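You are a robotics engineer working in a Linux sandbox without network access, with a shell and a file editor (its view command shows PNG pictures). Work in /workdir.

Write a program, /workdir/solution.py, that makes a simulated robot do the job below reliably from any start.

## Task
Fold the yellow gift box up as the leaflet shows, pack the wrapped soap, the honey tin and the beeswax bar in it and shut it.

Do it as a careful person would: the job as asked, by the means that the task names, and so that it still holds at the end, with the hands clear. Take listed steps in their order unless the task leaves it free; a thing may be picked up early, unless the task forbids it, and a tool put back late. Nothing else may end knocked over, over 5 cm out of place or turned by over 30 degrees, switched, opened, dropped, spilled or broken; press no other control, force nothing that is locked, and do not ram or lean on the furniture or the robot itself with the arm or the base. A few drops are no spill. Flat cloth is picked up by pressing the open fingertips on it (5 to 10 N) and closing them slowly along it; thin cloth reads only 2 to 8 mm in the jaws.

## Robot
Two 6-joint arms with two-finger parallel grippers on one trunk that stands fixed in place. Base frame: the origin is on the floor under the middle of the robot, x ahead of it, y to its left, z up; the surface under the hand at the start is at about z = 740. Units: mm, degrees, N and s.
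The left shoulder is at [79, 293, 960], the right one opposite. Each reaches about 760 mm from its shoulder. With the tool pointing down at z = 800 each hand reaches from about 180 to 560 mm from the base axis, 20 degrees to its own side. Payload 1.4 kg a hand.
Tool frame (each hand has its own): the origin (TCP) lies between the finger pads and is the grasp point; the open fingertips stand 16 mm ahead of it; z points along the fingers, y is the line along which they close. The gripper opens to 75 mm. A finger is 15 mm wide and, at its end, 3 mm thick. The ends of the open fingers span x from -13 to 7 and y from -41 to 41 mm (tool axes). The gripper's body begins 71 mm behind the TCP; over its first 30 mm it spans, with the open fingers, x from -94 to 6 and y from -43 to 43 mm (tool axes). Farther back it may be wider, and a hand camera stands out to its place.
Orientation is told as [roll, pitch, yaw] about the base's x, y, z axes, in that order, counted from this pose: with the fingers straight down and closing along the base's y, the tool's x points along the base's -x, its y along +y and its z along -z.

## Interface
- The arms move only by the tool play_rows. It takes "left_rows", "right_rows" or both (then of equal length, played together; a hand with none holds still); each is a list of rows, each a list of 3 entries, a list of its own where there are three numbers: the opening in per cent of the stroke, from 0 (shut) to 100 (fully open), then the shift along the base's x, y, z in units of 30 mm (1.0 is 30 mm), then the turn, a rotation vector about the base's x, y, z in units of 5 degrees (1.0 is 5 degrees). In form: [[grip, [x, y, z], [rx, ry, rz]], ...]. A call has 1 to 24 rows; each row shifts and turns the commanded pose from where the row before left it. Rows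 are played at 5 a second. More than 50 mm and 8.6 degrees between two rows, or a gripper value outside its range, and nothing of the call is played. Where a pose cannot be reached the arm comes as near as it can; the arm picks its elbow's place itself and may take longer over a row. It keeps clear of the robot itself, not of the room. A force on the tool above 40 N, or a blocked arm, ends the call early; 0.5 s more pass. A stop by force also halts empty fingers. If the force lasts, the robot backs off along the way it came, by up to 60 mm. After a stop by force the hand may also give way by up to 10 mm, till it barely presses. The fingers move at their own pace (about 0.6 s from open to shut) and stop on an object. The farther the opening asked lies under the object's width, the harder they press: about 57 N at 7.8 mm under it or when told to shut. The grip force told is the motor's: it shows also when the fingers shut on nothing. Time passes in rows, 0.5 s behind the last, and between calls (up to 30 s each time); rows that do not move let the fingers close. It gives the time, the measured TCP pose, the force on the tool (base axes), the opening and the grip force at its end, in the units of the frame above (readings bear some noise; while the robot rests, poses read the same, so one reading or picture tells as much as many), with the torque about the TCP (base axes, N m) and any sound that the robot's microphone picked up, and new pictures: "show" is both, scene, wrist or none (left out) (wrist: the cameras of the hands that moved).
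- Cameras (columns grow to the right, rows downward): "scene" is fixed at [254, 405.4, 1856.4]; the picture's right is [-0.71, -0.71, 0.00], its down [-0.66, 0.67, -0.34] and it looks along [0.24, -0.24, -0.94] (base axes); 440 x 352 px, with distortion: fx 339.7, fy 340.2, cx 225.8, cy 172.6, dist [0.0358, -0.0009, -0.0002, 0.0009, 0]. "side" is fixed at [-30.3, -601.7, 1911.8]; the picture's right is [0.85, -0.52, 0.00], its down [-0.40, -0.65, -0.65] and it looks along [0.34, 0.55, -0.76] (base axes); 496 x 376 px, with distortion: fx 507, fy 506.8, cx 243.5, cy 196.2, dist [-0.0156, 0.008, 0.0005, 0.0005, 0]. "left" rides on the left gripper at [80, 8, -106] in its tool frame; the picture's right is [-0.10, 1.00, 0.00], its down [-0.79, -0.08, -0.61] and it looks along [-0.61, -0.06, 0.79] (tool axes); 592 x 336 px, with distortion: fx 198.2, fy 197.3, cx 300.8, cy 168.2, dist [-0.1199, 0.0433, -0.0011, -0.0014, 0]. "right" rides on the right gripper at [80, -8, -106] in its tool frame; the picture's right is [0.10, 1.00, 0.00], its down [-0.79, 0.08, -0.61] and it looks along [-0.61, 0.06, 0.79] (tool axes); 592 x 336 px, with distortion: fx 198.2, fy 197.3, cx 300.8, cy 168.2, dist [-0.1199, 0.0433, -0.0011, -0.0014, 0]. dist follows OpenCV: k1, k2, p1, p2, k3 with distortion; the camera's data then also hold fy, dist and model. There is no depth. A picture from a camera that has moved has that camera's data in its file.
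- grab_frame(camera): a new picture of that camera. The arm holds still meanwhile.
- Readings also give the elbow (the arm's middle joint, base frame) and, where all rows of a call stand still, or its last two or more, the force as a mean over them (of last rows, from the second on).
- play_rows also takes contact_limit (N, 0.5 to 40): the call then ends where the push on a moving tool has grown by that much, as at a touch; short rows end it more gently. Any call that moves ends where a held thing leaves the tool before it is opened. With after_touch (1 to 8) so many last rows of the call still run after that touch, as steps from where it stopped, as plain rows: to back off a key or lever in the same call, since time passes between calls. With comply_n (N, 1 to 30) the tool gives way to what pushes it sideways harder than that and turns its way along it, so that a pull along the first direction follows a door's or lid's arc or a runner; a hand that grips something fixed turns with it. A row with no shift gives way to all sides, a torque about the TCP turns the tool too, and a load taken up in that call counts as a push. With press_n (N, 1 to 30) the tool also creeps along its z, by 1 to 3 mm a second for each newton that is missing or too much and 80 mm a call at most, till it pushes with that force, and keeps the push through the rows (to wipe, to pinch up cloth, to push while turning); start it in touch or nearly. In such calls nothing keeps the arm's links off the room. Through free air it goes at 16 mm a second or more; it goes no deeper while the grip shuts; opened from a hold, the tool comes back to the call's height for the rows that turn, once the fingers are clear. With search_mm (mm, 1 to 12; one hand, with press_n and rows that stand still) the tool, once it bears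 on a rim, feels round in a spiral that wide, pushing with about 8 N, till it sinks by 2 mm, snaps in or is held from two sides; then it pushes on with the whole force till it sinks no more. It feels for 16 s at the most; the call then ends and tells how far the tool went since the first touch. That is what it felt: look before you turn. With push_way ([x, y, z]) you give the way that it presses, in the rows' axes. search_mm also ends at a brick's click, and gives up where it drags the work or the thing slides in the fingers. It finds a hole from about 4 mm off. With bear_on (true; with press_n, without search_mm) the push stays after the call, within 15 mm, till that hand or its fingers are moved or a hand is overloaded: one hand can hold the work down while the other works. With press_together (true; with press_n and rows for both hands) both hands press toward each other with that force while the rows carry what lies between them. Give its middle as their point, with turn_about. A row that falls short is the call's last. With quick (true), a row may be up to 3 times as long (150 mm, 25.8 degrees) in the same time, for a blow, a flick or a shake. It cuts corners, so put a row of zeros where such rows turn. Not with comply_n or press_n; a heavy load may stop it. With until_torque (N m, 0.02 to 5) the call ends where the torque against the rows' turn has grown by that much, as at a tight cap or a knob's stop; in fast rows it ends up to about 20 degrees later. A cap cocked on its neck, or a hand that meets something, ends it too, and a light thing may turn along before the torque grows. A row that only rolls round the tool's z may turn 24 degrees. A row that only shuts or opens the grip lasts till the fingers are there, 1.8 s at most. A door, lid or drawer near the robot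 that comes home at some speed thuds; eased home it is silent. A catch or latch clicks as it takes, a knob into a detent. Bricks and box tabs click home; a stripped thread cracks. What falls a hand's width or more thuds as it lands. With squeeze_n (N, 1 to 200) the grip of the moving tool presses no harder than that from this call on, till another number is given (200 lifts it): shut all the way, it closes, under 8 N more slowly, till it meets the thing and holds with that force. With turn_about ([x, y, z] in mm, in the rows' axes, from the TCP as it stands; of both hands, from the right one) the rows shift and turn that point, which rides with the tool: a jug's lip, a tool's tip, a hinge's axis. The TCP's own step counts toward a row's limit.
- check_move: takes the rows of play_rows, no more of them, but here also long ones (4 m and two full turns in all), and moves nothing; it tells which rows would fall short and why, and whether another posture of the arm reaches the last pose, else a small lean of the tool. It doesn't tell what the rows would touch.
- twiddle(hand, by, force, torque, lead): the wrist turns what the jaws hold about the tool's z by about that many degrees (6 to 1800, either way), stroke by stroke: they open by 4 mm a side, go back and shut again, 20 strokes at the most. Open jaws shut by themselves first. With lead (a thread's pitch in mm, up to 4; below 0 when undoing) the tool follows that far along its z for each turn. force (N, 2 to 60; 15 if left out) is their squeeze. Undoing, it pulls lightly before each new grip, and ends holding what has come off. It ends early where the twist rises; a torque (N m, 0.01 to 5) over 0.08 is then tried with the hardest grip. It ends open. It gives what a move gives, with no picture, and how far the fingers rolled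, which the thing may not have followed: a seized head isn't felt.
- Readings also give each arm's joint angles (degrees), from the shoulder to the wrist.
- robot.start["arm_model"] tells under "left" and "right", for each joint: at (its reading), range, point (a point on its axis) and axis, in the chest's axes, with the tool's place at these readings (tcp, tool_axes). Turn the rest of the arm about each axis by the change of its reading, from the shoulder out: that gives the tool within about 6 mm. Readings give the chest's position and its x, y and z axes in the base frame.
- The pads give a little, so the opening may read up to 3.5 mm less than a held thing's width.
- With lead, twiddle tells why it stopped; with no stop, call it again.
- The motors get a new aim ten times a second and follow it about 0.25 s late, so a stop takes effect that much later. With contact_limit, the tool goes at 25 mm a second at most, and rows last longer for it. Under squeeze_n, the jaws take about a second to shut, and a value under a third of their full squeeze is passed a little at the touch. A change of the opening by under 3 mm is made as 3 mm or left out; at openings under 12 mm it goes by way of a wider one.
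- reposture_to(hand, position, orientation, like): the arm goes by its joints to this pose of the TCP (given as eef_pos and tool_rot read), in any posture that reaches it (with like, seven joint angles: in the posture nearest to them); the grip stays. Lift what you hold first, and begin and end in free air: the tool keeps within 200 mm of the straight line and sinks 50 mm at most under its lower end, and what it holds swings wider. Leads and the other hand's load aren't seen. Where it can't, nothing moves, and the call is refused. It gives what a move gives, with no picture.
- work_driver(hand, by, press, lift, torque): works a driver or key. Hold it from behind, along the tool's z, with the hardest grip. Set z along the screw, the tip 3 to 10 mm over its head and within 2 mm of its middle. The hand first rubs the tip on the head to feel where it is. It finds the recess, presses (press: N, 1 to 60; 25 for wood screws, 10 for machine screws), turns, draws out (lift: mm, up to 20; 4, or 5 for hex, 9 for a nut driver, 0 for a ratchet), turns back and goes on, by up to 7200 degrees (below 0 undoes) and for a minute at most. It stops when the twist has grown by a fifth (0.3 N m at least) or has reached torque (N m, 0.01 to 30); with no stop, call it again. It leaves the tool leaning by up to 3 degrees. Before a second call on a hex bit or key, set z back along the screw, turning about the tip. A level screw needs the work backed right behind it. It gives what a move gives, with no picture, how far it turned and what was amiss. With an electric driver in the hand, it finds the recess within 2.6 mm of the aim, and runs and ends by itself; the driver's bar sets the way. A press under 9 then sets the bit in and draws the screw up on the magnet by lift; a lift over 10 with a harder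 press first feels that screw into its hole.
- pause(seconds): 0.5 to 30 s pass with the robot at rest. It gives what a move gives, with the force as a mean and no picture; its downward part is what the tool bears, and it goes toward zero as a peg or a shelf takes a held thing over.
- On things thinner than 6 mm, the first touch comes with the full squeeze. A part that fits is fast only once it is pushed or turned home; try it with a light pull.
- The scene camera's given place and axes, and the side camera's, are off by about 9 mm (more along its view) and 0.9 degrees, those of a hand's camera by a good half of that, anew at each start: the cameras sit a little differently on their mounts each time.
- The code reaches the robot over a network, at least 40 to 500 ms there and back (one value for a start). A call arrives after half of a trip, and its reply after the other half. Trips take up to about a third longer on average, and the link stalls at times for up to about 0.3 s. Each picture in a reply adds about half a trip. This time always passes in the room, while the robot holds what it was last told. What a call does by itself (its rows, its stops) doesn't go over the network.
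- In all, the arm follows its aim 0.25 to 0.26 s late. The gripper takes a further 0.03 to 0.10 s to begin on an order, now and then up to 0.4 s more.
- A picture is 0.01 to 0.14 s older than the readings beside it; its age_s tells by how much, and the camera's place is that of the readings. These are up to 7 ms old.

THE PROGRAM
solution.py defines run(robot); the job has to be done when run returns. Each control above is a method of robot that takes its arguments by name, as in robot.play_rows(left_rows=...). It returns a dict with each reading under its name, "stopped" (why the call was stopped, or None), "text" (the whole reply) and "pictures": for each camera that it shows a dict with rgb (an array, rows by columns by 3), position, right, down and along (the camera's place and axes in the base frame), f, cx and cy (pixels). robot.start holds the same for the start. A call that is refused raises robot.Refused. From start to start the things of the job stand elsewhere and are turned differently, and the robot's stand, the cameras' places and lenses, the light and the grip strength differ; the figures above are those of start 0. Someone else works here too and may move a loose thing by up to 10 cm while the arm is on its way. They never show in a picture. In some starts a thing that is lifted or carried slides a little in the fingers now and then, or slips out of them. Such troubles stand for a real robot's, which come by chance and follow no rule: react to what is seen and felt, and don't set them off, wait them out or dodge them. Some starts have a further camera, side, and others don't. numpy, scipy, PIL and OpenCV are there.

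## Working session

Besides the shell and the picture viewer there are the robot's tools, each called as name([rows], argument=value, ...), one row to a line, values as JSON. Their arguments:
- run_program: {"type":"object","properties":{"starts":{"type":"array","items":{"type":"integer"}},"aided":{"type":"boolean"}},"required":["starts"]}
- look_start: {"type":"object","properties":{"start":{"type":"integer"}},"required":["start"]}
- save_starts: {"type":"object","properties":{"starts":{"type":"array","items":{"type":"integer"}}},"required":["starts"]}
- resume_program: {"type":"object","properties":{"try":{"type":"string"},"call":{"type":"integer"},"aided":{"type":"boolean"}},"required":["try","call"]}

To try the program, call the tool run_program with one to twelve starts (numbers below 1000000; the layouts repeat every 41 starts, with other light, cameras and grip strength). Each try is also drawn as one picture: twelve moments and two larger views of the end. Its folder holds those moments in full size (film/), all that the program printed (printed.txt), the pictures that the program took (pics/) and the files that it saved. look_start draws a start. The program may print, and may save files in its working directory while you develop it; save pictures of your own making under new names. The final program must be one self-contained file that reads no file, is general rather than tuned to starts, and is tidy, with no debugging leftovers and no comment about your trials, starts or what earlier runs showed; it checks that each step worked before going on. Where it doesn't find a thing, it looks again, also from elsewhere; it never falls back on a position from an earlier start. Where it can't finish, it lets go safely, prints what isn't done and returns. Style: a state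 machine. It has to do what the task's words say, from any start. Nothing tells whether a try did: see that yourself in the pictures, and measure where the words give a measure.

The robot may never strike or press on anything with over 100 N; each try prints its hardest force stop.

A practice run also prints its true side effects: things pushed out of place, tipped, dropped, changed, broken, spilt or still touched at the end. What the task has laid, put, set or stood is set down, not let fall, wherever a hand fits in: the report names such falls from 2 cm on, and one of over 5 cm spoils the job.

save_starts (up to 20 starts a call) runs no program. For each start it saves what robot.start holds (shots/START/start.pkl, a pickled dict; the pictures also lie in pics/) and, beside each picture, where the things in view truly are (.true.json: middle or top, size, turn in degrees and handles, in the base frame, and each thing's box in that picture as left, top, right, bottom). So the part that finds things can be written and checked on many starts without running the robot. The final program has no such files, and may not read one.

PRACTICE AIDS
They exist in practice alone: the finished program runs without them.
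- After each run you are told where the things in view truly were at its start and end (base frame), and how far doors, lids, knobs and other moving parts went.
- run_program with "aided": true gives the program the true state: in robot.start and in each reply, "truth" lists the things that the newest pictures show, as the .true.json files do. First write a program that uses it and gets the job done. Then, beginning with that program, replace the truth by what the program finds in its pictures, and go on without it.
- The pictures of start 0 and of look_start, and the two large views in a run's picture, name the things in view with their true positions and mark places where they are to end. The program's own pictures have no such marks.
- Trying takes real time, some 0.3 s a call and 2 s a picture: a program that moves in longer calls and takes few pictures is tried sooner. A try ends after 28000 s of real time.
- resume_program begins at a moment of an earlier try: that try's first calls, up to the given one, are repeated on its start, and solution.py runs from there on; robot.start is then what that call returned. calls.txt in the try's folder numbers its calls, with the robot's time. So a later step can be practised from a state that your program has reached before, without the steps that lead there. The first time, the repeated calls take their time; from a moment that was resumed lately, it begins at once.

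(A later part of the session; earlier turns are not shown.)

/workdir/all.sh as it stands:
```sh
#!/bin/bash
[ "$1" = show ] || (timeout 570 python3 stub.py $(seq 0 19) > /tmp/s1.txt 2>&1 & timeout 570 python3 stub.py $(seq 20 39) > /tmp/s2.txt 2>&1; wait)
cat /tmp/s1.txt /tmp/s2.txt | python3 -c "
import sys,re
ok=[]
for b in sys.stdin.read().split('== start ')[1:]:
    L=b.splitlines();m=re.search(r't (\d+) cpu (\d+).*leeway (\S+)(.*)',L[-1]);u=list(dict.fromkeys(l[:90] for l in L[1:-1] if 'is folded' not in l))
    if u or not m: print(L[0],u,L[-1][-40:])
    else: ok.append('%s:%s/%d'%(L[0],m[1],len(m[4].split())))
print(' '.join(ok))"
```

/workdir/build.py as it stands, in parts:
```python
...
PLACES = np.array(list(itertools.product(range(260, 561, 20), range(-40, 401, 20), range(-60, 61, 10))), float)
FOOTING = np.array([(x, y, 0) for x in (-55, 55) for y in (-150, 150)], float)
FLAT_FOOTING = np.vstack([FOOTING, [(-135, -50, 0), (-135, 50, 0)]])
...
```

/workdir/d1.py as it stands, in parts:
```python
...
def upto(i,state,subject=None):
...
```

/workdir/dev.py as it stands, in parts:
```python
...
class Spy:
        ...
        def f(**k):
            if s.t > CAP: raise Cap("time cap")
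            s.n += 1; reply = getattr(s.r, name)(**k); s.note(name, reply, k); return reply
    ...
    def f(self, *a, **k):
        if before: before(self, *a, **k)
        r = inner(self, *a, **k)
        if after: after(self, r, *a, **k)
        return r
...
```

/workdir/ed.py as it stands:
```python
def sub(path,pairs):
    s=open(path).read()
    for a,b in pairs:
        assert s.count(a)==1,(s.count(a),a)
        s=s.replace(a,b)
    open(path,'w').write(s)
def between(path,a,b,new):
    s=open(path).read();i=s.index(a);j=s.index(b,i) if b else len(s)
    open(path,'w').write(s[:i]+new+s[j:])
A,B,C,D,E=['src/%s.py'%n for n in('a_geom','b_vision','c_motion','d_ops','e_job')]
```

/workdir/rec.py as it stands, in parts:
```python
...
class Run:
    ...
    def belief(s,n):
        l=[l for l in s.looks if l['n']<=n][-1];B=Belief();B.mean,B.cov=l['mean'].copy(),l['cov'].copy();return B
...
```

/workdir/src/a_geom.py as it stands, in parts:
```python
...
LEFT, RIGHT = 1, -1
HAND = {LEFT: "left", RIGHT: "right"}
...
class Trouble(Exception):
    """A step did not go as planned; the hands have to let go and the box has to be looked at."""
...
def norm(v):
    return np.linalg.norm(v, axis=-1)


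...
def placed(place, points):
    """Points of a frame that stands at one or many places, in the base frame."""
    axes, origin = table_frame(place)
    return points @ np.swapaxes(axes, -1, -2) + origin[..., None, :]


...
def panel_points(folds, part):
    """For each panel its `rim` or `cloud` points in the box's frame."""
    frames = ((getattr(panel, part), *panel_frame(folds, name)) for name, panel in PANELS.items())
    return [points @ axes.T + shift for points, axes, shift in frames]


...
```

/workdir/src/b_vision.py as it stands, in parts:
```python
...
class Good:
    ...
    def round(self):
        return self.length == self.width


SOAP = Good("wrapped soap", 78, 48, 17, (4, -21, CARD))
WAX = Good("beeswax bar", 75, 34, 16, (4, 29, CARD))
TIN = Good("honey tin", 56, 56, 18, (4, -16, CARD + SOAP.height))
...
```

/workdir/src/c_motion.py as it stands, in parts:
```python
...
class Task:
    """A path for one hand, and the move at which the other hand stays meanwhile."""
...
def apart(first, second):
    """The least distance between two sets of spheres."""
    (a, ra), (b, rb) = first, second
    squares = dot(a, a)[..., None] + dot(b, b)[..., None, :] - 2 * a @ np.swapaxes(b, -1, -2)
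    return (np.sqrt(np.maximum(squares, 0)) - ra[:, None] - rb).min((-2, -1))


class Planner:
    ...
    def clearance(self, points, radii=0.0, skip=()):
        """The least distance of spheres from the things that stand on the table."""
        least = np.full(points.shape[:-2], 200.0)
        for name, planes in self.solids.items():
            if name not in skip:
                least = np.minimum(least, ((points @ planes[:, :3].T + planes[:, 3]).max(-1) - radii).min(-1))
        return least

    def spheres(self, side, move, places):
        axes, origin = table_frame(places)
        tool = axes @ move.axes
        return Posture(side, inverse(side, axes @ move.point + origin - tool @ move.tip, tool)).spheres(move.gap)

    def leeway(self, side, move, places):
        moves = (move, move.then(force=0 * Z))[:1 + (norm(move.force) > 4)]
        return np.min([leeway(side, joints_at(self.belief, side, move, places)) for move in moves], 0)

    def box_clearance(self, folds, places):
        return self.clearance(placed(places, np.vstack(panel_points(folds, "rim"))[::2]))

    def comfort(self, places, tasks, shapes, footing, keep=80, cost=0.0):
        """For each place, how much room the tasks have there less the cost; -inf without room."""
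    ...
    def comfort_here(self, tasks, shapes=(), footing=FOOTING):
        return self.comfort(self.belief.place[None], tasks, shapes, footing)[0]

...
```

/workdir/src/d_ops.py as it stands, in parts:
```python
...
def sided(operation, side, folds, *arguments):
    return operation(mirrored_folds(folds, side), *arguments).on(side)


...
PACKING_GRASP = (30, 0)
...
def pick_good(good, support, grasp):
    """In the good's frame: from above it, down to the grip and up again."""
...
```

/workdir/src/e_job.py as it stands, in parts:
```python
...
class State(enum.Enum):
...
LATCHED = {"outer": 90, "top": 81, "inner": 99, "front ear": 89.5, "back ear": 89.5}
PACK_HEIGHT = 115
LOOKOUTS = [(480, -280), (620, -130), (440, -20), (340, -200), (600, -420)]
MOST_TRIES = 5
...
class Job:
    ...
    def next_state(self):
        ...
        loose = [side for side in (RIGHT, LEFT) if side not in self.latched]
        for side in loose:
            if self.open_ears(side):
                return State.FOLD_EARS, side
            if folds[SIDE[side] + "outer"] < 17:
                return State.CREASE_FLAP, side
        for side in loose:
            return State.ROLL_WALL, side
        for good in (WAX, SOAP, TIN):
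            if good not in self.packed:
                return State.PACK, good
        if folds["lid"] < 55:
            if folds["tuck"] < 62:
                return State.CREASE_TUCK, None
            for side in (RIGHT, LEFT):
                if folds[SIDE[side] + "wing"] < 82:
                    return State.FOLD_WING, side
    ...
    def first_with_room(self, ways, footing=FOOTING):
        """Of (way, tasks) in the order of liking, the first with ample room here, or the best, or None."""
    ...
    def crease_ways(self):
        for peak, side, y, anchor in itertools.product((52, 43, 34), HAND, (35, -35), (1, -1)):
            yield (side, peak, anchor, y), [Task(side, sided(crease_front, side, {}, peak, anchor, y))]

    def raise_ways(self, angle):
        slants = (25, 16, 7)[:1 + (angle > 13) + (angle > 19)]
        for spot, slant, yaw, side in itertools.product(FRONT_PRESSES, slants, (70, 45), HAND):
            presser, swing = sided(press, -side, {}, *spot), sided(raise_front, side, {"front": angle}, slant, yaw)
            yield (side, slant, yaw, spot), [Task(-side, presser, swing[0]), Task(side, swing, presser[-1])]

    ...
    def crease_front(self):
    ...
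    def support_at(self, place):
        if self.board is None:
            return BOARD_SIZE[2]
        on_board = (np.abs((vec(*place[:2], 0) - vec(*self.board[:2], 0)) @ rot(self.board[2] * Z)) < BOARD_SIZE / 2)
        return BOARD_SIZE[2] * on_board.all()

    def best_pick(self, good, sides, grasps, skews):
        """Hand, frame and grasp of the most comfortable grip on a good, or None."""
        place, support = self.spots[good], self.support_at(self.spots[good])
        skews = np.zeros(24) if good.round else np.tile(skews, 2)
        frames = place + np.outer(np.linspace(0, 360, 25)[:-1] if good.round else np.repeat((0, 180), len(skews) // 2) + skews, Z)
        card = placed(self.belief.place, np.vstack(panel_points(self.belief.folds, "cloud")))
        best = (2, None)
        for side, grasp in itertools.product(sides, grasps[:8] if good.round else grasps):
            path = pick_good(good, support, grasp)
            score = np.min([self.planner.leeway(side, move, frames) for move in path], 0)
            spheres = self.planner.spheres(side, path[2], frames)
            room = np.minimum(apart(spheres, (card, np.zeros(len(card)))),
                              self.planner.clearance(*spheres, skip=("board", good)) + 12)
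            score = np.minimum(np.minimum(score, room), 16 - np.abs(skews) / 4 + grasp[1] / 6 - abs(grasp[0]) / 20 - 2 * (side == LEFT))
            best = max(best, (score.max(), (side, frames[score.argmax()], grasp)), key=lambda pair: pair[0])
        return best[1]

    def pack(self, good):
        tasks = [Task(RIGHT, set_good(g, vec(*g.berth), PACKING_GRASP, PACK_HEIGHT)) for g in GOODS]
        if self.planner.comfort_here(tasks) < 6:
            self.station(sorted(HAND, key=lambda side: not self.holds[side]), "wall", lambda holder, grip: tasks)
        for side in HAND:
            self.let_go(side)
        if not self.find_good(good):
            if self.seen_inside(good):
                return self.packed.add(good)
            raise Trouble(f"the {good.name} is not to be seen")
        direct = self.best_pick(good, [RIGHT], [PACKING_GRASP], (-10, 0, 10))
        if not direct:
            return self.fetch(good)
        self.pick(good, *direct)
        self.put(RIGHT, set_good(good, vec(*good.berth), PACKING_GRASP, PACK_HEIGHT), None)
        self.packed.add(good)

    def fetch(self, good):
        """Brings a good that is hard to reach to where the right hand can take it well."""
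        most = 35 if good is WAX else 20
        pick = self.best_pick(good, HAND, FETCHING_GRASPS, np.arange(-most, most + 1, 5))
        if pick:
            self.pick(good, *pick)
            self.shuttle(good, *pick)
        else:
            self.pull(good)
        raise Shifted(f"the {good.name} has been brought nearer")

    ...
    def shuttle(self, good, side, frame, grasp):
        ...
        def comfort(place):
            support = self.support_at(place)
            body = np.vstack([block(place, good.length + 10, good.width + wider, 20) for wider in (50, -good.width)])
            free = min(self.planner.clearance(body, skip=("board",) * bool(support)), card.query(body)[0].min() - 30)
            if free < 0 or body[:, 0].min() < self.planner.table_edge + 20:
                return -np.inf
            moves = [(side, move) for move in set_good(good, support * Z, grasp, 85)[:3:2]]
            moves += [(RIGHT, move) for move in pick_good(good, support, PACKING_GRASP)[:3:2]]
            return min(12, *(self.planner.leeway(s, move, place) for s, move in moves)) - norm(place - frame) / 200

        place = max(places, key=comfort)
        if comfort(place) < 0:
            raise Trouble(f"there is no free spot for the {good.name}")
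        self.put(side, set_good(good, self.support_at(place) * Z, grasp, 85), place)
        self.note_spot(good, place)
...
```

```bash
cd /workdir && python3 - <<'E'
from ed import *
between(E,'    def best_pick(','    def pack(','''    def room_for(self, side, move, frames, good):
        """How clear a hand on a good stays of the box and of the other things."""
        card = placed(self.belief.place, np.vstack(panel_points(self.belief.folds, "cloud")))
        centres, radii = self.planner.spheres(side, move, frames)
        radii = radii - 13 * (radii < 20)       # the fingers are much flatter than their spheres
        return np.minimum(apart((centres, radii), (card, np.full(len(card), 8))),
                          self.planner.clearance(centres, radii, skip=("board", good)))

    def best_pick(self, good, place, sides, grasps, skews):
        """Hand, frame and grasp of the most comfortable grip on a good, or None."""
        turns = [(turn, 0) for turn in range(0, 360, 15)] if good.round else itertools.product((0, 180), skews)
        turns, skews = np.array(list(turns)).T
        frames, best = place + np.outer(turns + skews, Z), (2, None)
        for side, (lean, offset) in itertools.product(sides, grasps):
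            if good.round and offset:
                continue
            path = pick_good(good, self.support_at(place), (lean, offset))
            liking = 16 - np.abs(skews) / 4 + offset / 6 - abs(lean) / 20 - 2 * (side == LEFT)
            score = np.min([liking, self.room_for(side, path[2], frames, good),
                            *(self.planner.leeway(side, move, frames) for move in path)], 0)
            if score.max() > best[0]:
                best = score.max(), (side, frames[score.argmax()], (lean, offset))
        return best[1]

''')
sub(E,[("self.best_pick(good, [RIGHT], [PACKING_GRASP], (-10, 0, 10))","self.best_pick(good, self.spots[good], [RIGHT], [PACKING_GRASP], (-10, 0, 10))"),
("self.best_pick(good, HAND,","self.best_pick(good, self.spots[good], HAND,"),
('''            return min(12, *(self.planner.leeway(s, move, place) for s, move in moves)) - norm(place - frame) / 200

        place = max(places, key=comfort)
        if comfort(place) < 0:
            raise Trouble(f"there is no free spot for the {good.name}")
''','''            room = min(18, *(self.planner.leeway(s, move, place) for s, move in moves))
            if room > 3:
                room = min(room, *(self.room_for(s, move, place, good) for s, move in moves[1::2]))
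            return room - norm(place - frame) / 100

        place = max(places, key=comfort)
        if comfort(place) < 0:
            raise Trouble(f"there is no free spot for the {good.name}")
'''),("for good in (WAX, SOAP, TIN):","for good in PACKING_ORDER:"),("PACK_HEIGHT = 115\n","PACKING_ORDER, PACK_HEIGHT = (WAX, SOAP, TIN), 115\n")])
E
python3 stub.py 21 -v 2>&1 | tail -22; ./all.sh
```

```text
  491 cpu  11 PACK          wrapped soap at [460. 120.  30.] {}
        pull wrapped soap [ 653.8 -169.7  -71. ]
  504 cpu  12 PACK          wrapped soap at [460. 120.  30.] {}
        pull wrapped soap [ 634.3 -174.   -71. ]
  515 cpu  12 PACK          wrapped soap at [460. 120.  30.] {}
        pull wrapped soap [ 614.7 -178.3  -71. ]
  525 cpu  12 PACK          wrapped soap at [460. 120.  30.] {}
        pick wrapped soap (-1, array([ 614.7, -178.3,  -56. ]), (46, -20))
  547 cpu  14 PACK          wrapped soap at [460. 120.  30.] {}
        pick wrapped soap (-1, array([ 540., -140.,  -30.]), (30, 0))
  572 cpu  14 PACK          honey tin    at [460. 120.  30.] {}
        pick honey tin (-1, array([ 605., -210.,  -38.]), (30, 0))
  596 cpu  14 CREASE_TUCK   None         at [460. 120.  30.] {}
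        carry left wall [[490.0, 130.0, 10.0], [520.0, 140.0, -10.0]]
  640 cpu  14 FOLD_WING     -1           at [520. 140. -10.] {'l': 'wall'}
  669 cpu  15 FOLD_WING     1            at [520. 140. -10.] {'l': 'wall'}
        carry right wall [[520.0, 120.0, 20.0], [520.0, 100.0, 50.0]]
  711 cpu  16 SHUT_LID      None         at [520. 100.  50.] {'r': 'wall'}
  753 cpu  17 FINISH        None         at [520. 100.  50.] {}
  761 cpu  17 DONE          None         at [520. 100.  50.] {}
The box is folded, packed and shut.
   t 761 cpu 17 calls 479 rows 1811 pics 129 worst leeway 3.8 lfr lfr lfr rfr lwa shuttle pull pull pull pull shuttle lwa rwa
11 ['Trouble in creasing the front wall: there is no place with room for the front wall', 'Not done: creasing the front wall keeps failing. Side walls latched: 0 of 2. Goods not pac'] ls 93 rows 214 pics 52 worst leeway 3.8 
16 ['Trouble in creasing the front wall: there is no place with room for the front wall', 'Not done: creasing the front wall keeps failing. Side walls latched: 0 of 2. Goods not pac'] ls 93 rows 231 pics 52 worst leeway 3.8 
0:662/6 1:733/11 2:696/9 3:716/10 4:710/8 5:690/8 6:666/7 7:755/10 8:674/7 9:719/9 10:695/9 12:697/7 13:664/7 14:678/8 15:687/10 17:689/7 18:671/7 19:677/7 20:695/7 21:760/13 22:673/7 23:667/7 24:687/8 25:691/7 26:725/9 27:682/8 28:713/9 29:658/6 30:665/6 31:670/7 32:684/7 33:683/8 34:686/8 35:691/9 36:698/9 37:717/8 38:716/10 39:765/11
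```

```bash
cd /workdir && cat d1.py; cat > d8.py <<'E'
from d1 import *
import stub
for i in (11,16):
    J=upto(i,State.CREASE_FRONT);P=J.planner;B=J.belief
    print(i,B.place,'edge',P.table_edge,'board',J.board,'room',P.box_clearance(B.folds,B.place[None]))
    tasks=[Task(LEFT,crease_front({},34,1,35)),*next(J.raise_ways(10))[1]]
    for nm,t in (('crease',tasks[:1]),('raise',tasks[1:]),('all',tasks)):
        sc=P.comfort(PLACES,t,[B.folds],FLAT_FOOTING,keep=400);o=np.argsort(norm((PLACES-B.place)*(1,1,3))-1e4*np.isfinite(sc))[:5]
        print(nm,np.isfinite(sc).sum(),[(PLACES[k].tolist(),round(sc[k],1)) for k in o if np.isfinite(sc[k])])
    print('here',J.first_with_room(J.crease_ways(),FLAT_FOOTING),J.first_with_room(J.raise_ways(10)))
    for side in HAND:
        for y in (0,-45,45): print(side,y,P.comfort_here([Task(side,sided(grip_flat,side,{},y))],footing=FOOTING*.3),end='; ')
    print()
E
python3 d8.py; python3 - <<'E'
import cv2,numpy as np
cv2.imwrite('v/m.png',np.hstack([cv2.resize(cv2.imread('shots/%d/pics/%s'%(i,f)),(660,528)) for i in (11,16) for f in sorted(__import__('os').listdir('shots/%d/pics'%i)) if f.endswith('scene.png')]))
E
```

```text
from stub import *
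import stub
class Stop(Exception): pass
def upto(i,state,subject=None):
    T=truth(i);stub.GP={g:vec(*T[g.name]['centre'][:2],T[g.name]['yaw']) for g in GOODS if g.name in T};stub.LOG=[];stub.CARRY=[]
    R=Stub(i);J=R.job=Job(R);J.T=T;o=J.next_state
    def n():
        r=o()
        if r[0] is state and subject in(None,r[1]): raise Stop
        return r
    J.next_state=n
    try: J.run()
    except Stop: pass
    return J
if __name__=='__main__':
  for i in (2,7,10,11,17,19,21,25,30,32,33):
    J=upto(i,State.CREASE_FRONT);P=J.planner;pl=J.belief.place
    print(i,pl,'edge %.0f'%P.table_edge,'board',J.board,[truth(i).get('goods board',{}).get(k) for k in('centre','yaw')],'boxclear %.0f'%P.box_clearance(J.belief.folds,pl[None])[0])
    for way in itertools.product((LEFT,RIGHT),(1,-1)):
        ts=J.front_tasks(*way);print('   ',way,[('%.0f'%min(P.leeway(t.side,m,pl) for m in t.path),'%.0f'%min(P.clearance(*P.spheres(t.side,m,pl)) for m in t.path)) for t in ts],'apart %.0f'%min(apart(P.spheres(ts[2].side,m,pl),P.spheres(-ts[2].side,ts[2].partner,pl)) for m in ts[2].path))
    print('    flat',[(sd,o,'%.0f'%P.comfort_here([Task(sd,sided(grip_flat,sd,{},*o))],footing=FOOTING*.3)) for sd in HAND for o in GRIPS['flat'][1]])
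11 [312.1 238.9   1.9] edge 164.28851298309644 board [453.  -90.3 174. ] room [30.8]
crease 0 []
raise 1 [([340.0, 380.0, -40.0], np.float64(9.3))]
all 0 []
here None None
1 0 21.0; 1 -45 21.0; 1 45 21.0; -1 0 -inf; -1 -45 -inf; -1 45 -inf; 
16 [362.1 195.9  -6. ] edge 208.89339748631687 board [ 531.3 -119.7  177. ] room [16.1]
crease 1 [([400.0, 180.0, 0.0], np.float64(14.2))]
raise 0 []
all 0 []
here None None
1 0 21.0; 1 -45 21.0; 1 45 21.0; -1 0 -inf; -1 -45 -inf; -1 45 -inf; 
```

View /workdir/v/m.png

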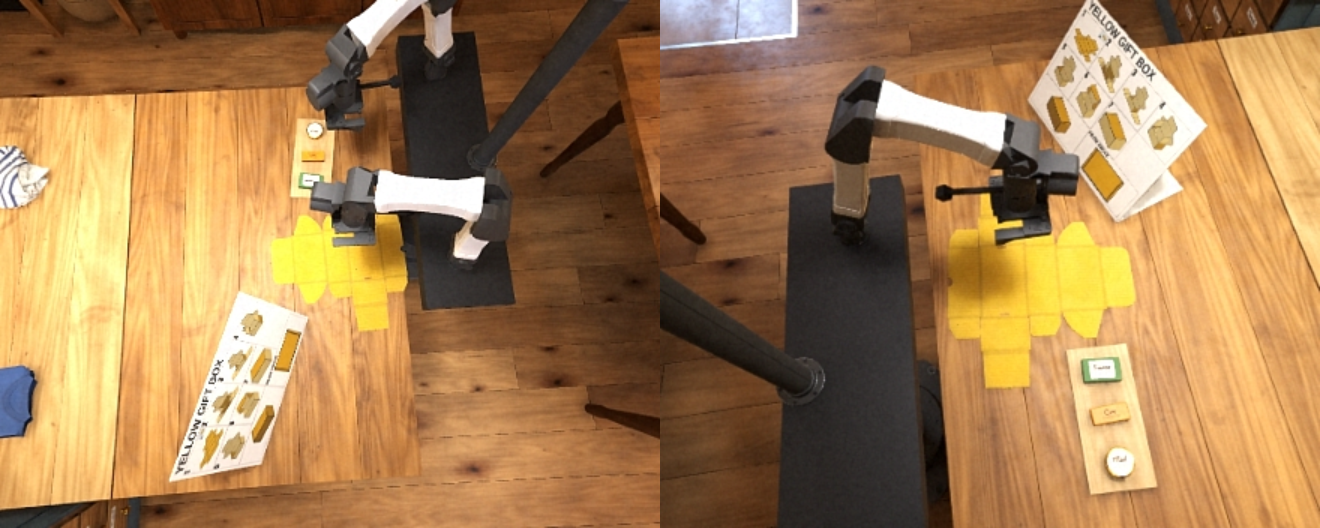

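```bash
cd /workdir && cat > d8.py <<'E'
from d1 import *
import stub
for i in (11,16):
    J=upto(i,State.CREASE_FRONT);P=J.planner;B=J.belief
    L=B.place+np.array(list(itertools.product(range(-40,121,10),range(-100,101,10),range(-30,31,5))),float)
    room=P.box_clearance(B.folds,L)
    print(i,B.place,{k:ConvexHull is None for k in ()},'max x with room>6',L[room>6][:,0].max(),'>-5',L[room>-5][:,0].max())
    Q=L[room>6]
    for nm,ways in (('crease',J.crease_ways()),('raise',J.raise_ways(25))):
      for way,t in ways:
        sc=P.comfort(Q,t,[B.folds],FLAT_FOOTING,keep=400);o=np.argsort(norm((Q-B.place)*(1,1,3))-1e4*np.isfinite(sc))[:1]
        if np.isfinite(sc).any(): print(nm,way[:3],way[3] if nm=='crease' else way[3][1],np.isfinite(sc).sum(),[(Q[k].round().tolist(),round(sc[k])) for k in o])
E
python3 d8.py
```

```text
11 [312.1 238.9   1.9] {} max x with room>6 392.0980037168118 >-5 432.0980037168118
crease (1, 52, 1) 35 3 [([392.0, 239.0, -13.0], 3)]
crease (1, 52, -1) 35 102 [([362.0, 239.0, -13.0], 5)]
crease (1, 52, -1) -35 28 [([382.0, 239.0, -13.0], 4)]
crease (1, 43, 1) 35 3 [([392.0, 239.0, -13.0], 3)]
crease (1, 43, -1) 35 110 [([362.0, 239.0, -13.0], 5)]
crease (1, 43, -1) -35 29 [([382.0, 239.0, -13.0], 4)]
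crease (1, 34, 1) 35 3 [([392.0, 239.0, -13.0], 3)]
crease (1, 34, -1) 35 110 [([362.0, 239.0, -13.0], 5)]
crease (1, 34, -1) -35 29 [([382.0, 239.0, -13.0], 4)]
raise (1, 25, 70) 25 8 [([392.0, 239.0, -13.0], 3)]
raise (1, 16, 70) 25 94 [([372.0, 239.0, -13.0], 7)]
raise (1, 16, 45) 25 12 [([392.0, 279.0, -18.0], 3)]
raise (1, 7, 70) 25 122 [([372.0, 239.0, -8.0], 6)]
raise (1, 7, 45) 25 134 [([362.0, 229.0, -8.0], 5)]
raise (1, 25, 70) 70 8 [([392.0, 239.0, -13.0], 3)]
raise (1, 16, 70) 70 83 [([372.0, 239.0, -13.0], 5)]
raise (1, 16, 45) 70 10 [([392.0, 279.0, -18.0], 3)]
raise (1, 7, 70) 70 106 [([372.0, 239.0, -8.0], 6)]
raise (1, 7, 45) 70 116 [([372.0, 239.0, -8.0], 8)]
raise (1, 25, 70) 75 6 [([392.0, 239.0, -13.0], 3)]
raise (1, 16, 70) 75 25 [([372.0, 239.0, -13.0], 7)]
raise (1, 16, 45) 75 1 [([392.0, 279.0, -18.0], 3)]
raise (1, 7, 70) 75 29 [([372.0, 239.0, -8.0], 6)]
raise (1, 7, 45) 75 31 [([362.0, 229.0, -8.0], 5)]
16 [362.1 195.9  -6. ] {} max x with room>6 412.0996812783102 >-5 482.0996812783102
crease (1, 52, 1) 35 6 [([382.0, 196.0, 4.0], 5)]
crease (1, 52, -1) 35 7 [([382.0, 196.0, -6.0], 6)]
crease (1, 52, 1) -35 9 [([362.0, 176.0, 9.0], 7)]
crease (1, 43, 1) 35 24 [([392.0, 196.0, -6.0], 6)]
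crease (1, 43, -1) 35 16 [([382.0, 196.0, -6.0], 6)]
crease (1, 43, 1) -35 46 [([382.0, 196.0, -1.0], 6)]
crease (1, 43, -1) -35 13 [([392.0, 196.0, -6.0], 5)]
crease (1, 34, 1) 35 24 [([392.0, 196.0, -6.0], 6)]
crease (1, 34, -1) 35 16 [([382.0, 196.0, -6.0], 6)]
crease (1, 34, 1) -35 46 [([382.0, 196.0, -1.0], 6)]
crease (1, 34, -1) -35 13 [([392.0, 196.0, -6.0], 5)]
raise (1, 25, 70) 25 7 [([402.0, 186.0, -6.0], 6)]
raise (1, 16, 70) 25 16 [([382.0, 196.0, -6.0], 5)]
raise (1, 16, 45) 25 7 [([402.0, 186.0, -6.0], 4)]
raise (-1, 16, 45) 25 26 [([392.0, 196.0, -1.0], 9)]
raise (1, 7, 70) 25 29 [([372.0, 196.0, -6.0], 7)]
raise (1, 7, 45) 25 50 [([362.0, 196.0, -6.0], 9)]
raise (-1, 7, 45) 25 56 [([372.0, 196.0, -1.0], 8)]
raise (1, 25, 70) 70 5 [([402.0, 186.0, -6.0], 6)]
raise (1, 16, 70) 70 14 [([382.0, 196.0, -6.0], 4)]
raise (1, 16, 45) 70 5 [([402.0, 186.0, -6.0], 4)]
raise (-1, 16, 45) 70 11 [([382.0, 186.0, 4.0], 7)]
raise (1, 7, 70) 70 24 [([372.0, 196.0, -6.0], 6)]
raise (1, 7, 45) 70 45 [([362.0, 196.0, -6.0], 9)]
raise (-1, 7, 45) 70 29 [([372.0, 176.0, -1.0], 5)]
raise (1, 25, 70) 75 7 [([402.0, 186.0, -6.0], 6)]
raise (1, 16, 70) 75 16 [([382.0, 196.0, -6.0], 5)]
raise (1, 16, 45) 75 7 [([402.0, 186.0, -6.0], 4)]
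raise (-1, 16, 45) 75 20 [([392.0, 186.0, -1.0], 9)]
raise (1, 7, 70) 75 29 [([372.0, 196.0, -6.0], 7)]
raise (1, 7, 45) 75 50 [([362.0, 196.0, -6.0], 9)]
raise (-1, 7, 45) 75 38 [([372.0, 196.0, -1.0], 5)]
```

```bash
cd /workdir; wc -l src/*.py; ls
```

```text
   338 src/a_geom.py
   463 src/b_vision.py
   408 src/c_motion.py
   316 src/d_ops.py
   809 src/e_job.py
  2334 total
__pycache__
all.sh
b.sh
body.py
body2.py
body3.py
build.py
c30.py
cal1.pkl
cal1.py
cal2.pkl
cal2.py
cal3.py
d1.py
d2.py
d3.py
d4.py
d5.py
d6.py
d7.py
d8.py
d9.py
dev.py
devtest.py
dry.py
dump0.py
e1.py
e10.py
e11.py
e12.py
e13.py
e14.py
e15.py
e16.py
e17.py
e18.py
e19.py
e2.py
e20.py
e21.py
e22.py
e23.py
e24.py
e25.py
e26.py
e27.py
e28.py
e3.py
e4.py
e5.py
e6.py
e7.py
e8.py
e9.py
ed.py
fing.pkl
fing.py
fr.py
g1.py
geo0.py
handview.py
kin.py
lay.py
leaf.py
mk.sh
mont.py
o1.py
o2.py
o3.py
o4.py
o5.py
o6.py
o7.py
o8.py
outl.py
outl2.py
pics
reach.py
rec.py
runs
shots
slot.py
solution.py
src
start0
stiff.py
stub.py
sw.py
t1.py
t2.py
t3.py
t4.py
tri.py
tv.py
v
v1.py
x1.py
xbox.py
xcal.py
xlib.py
xlib2.py
xops.py
xvec.py
```

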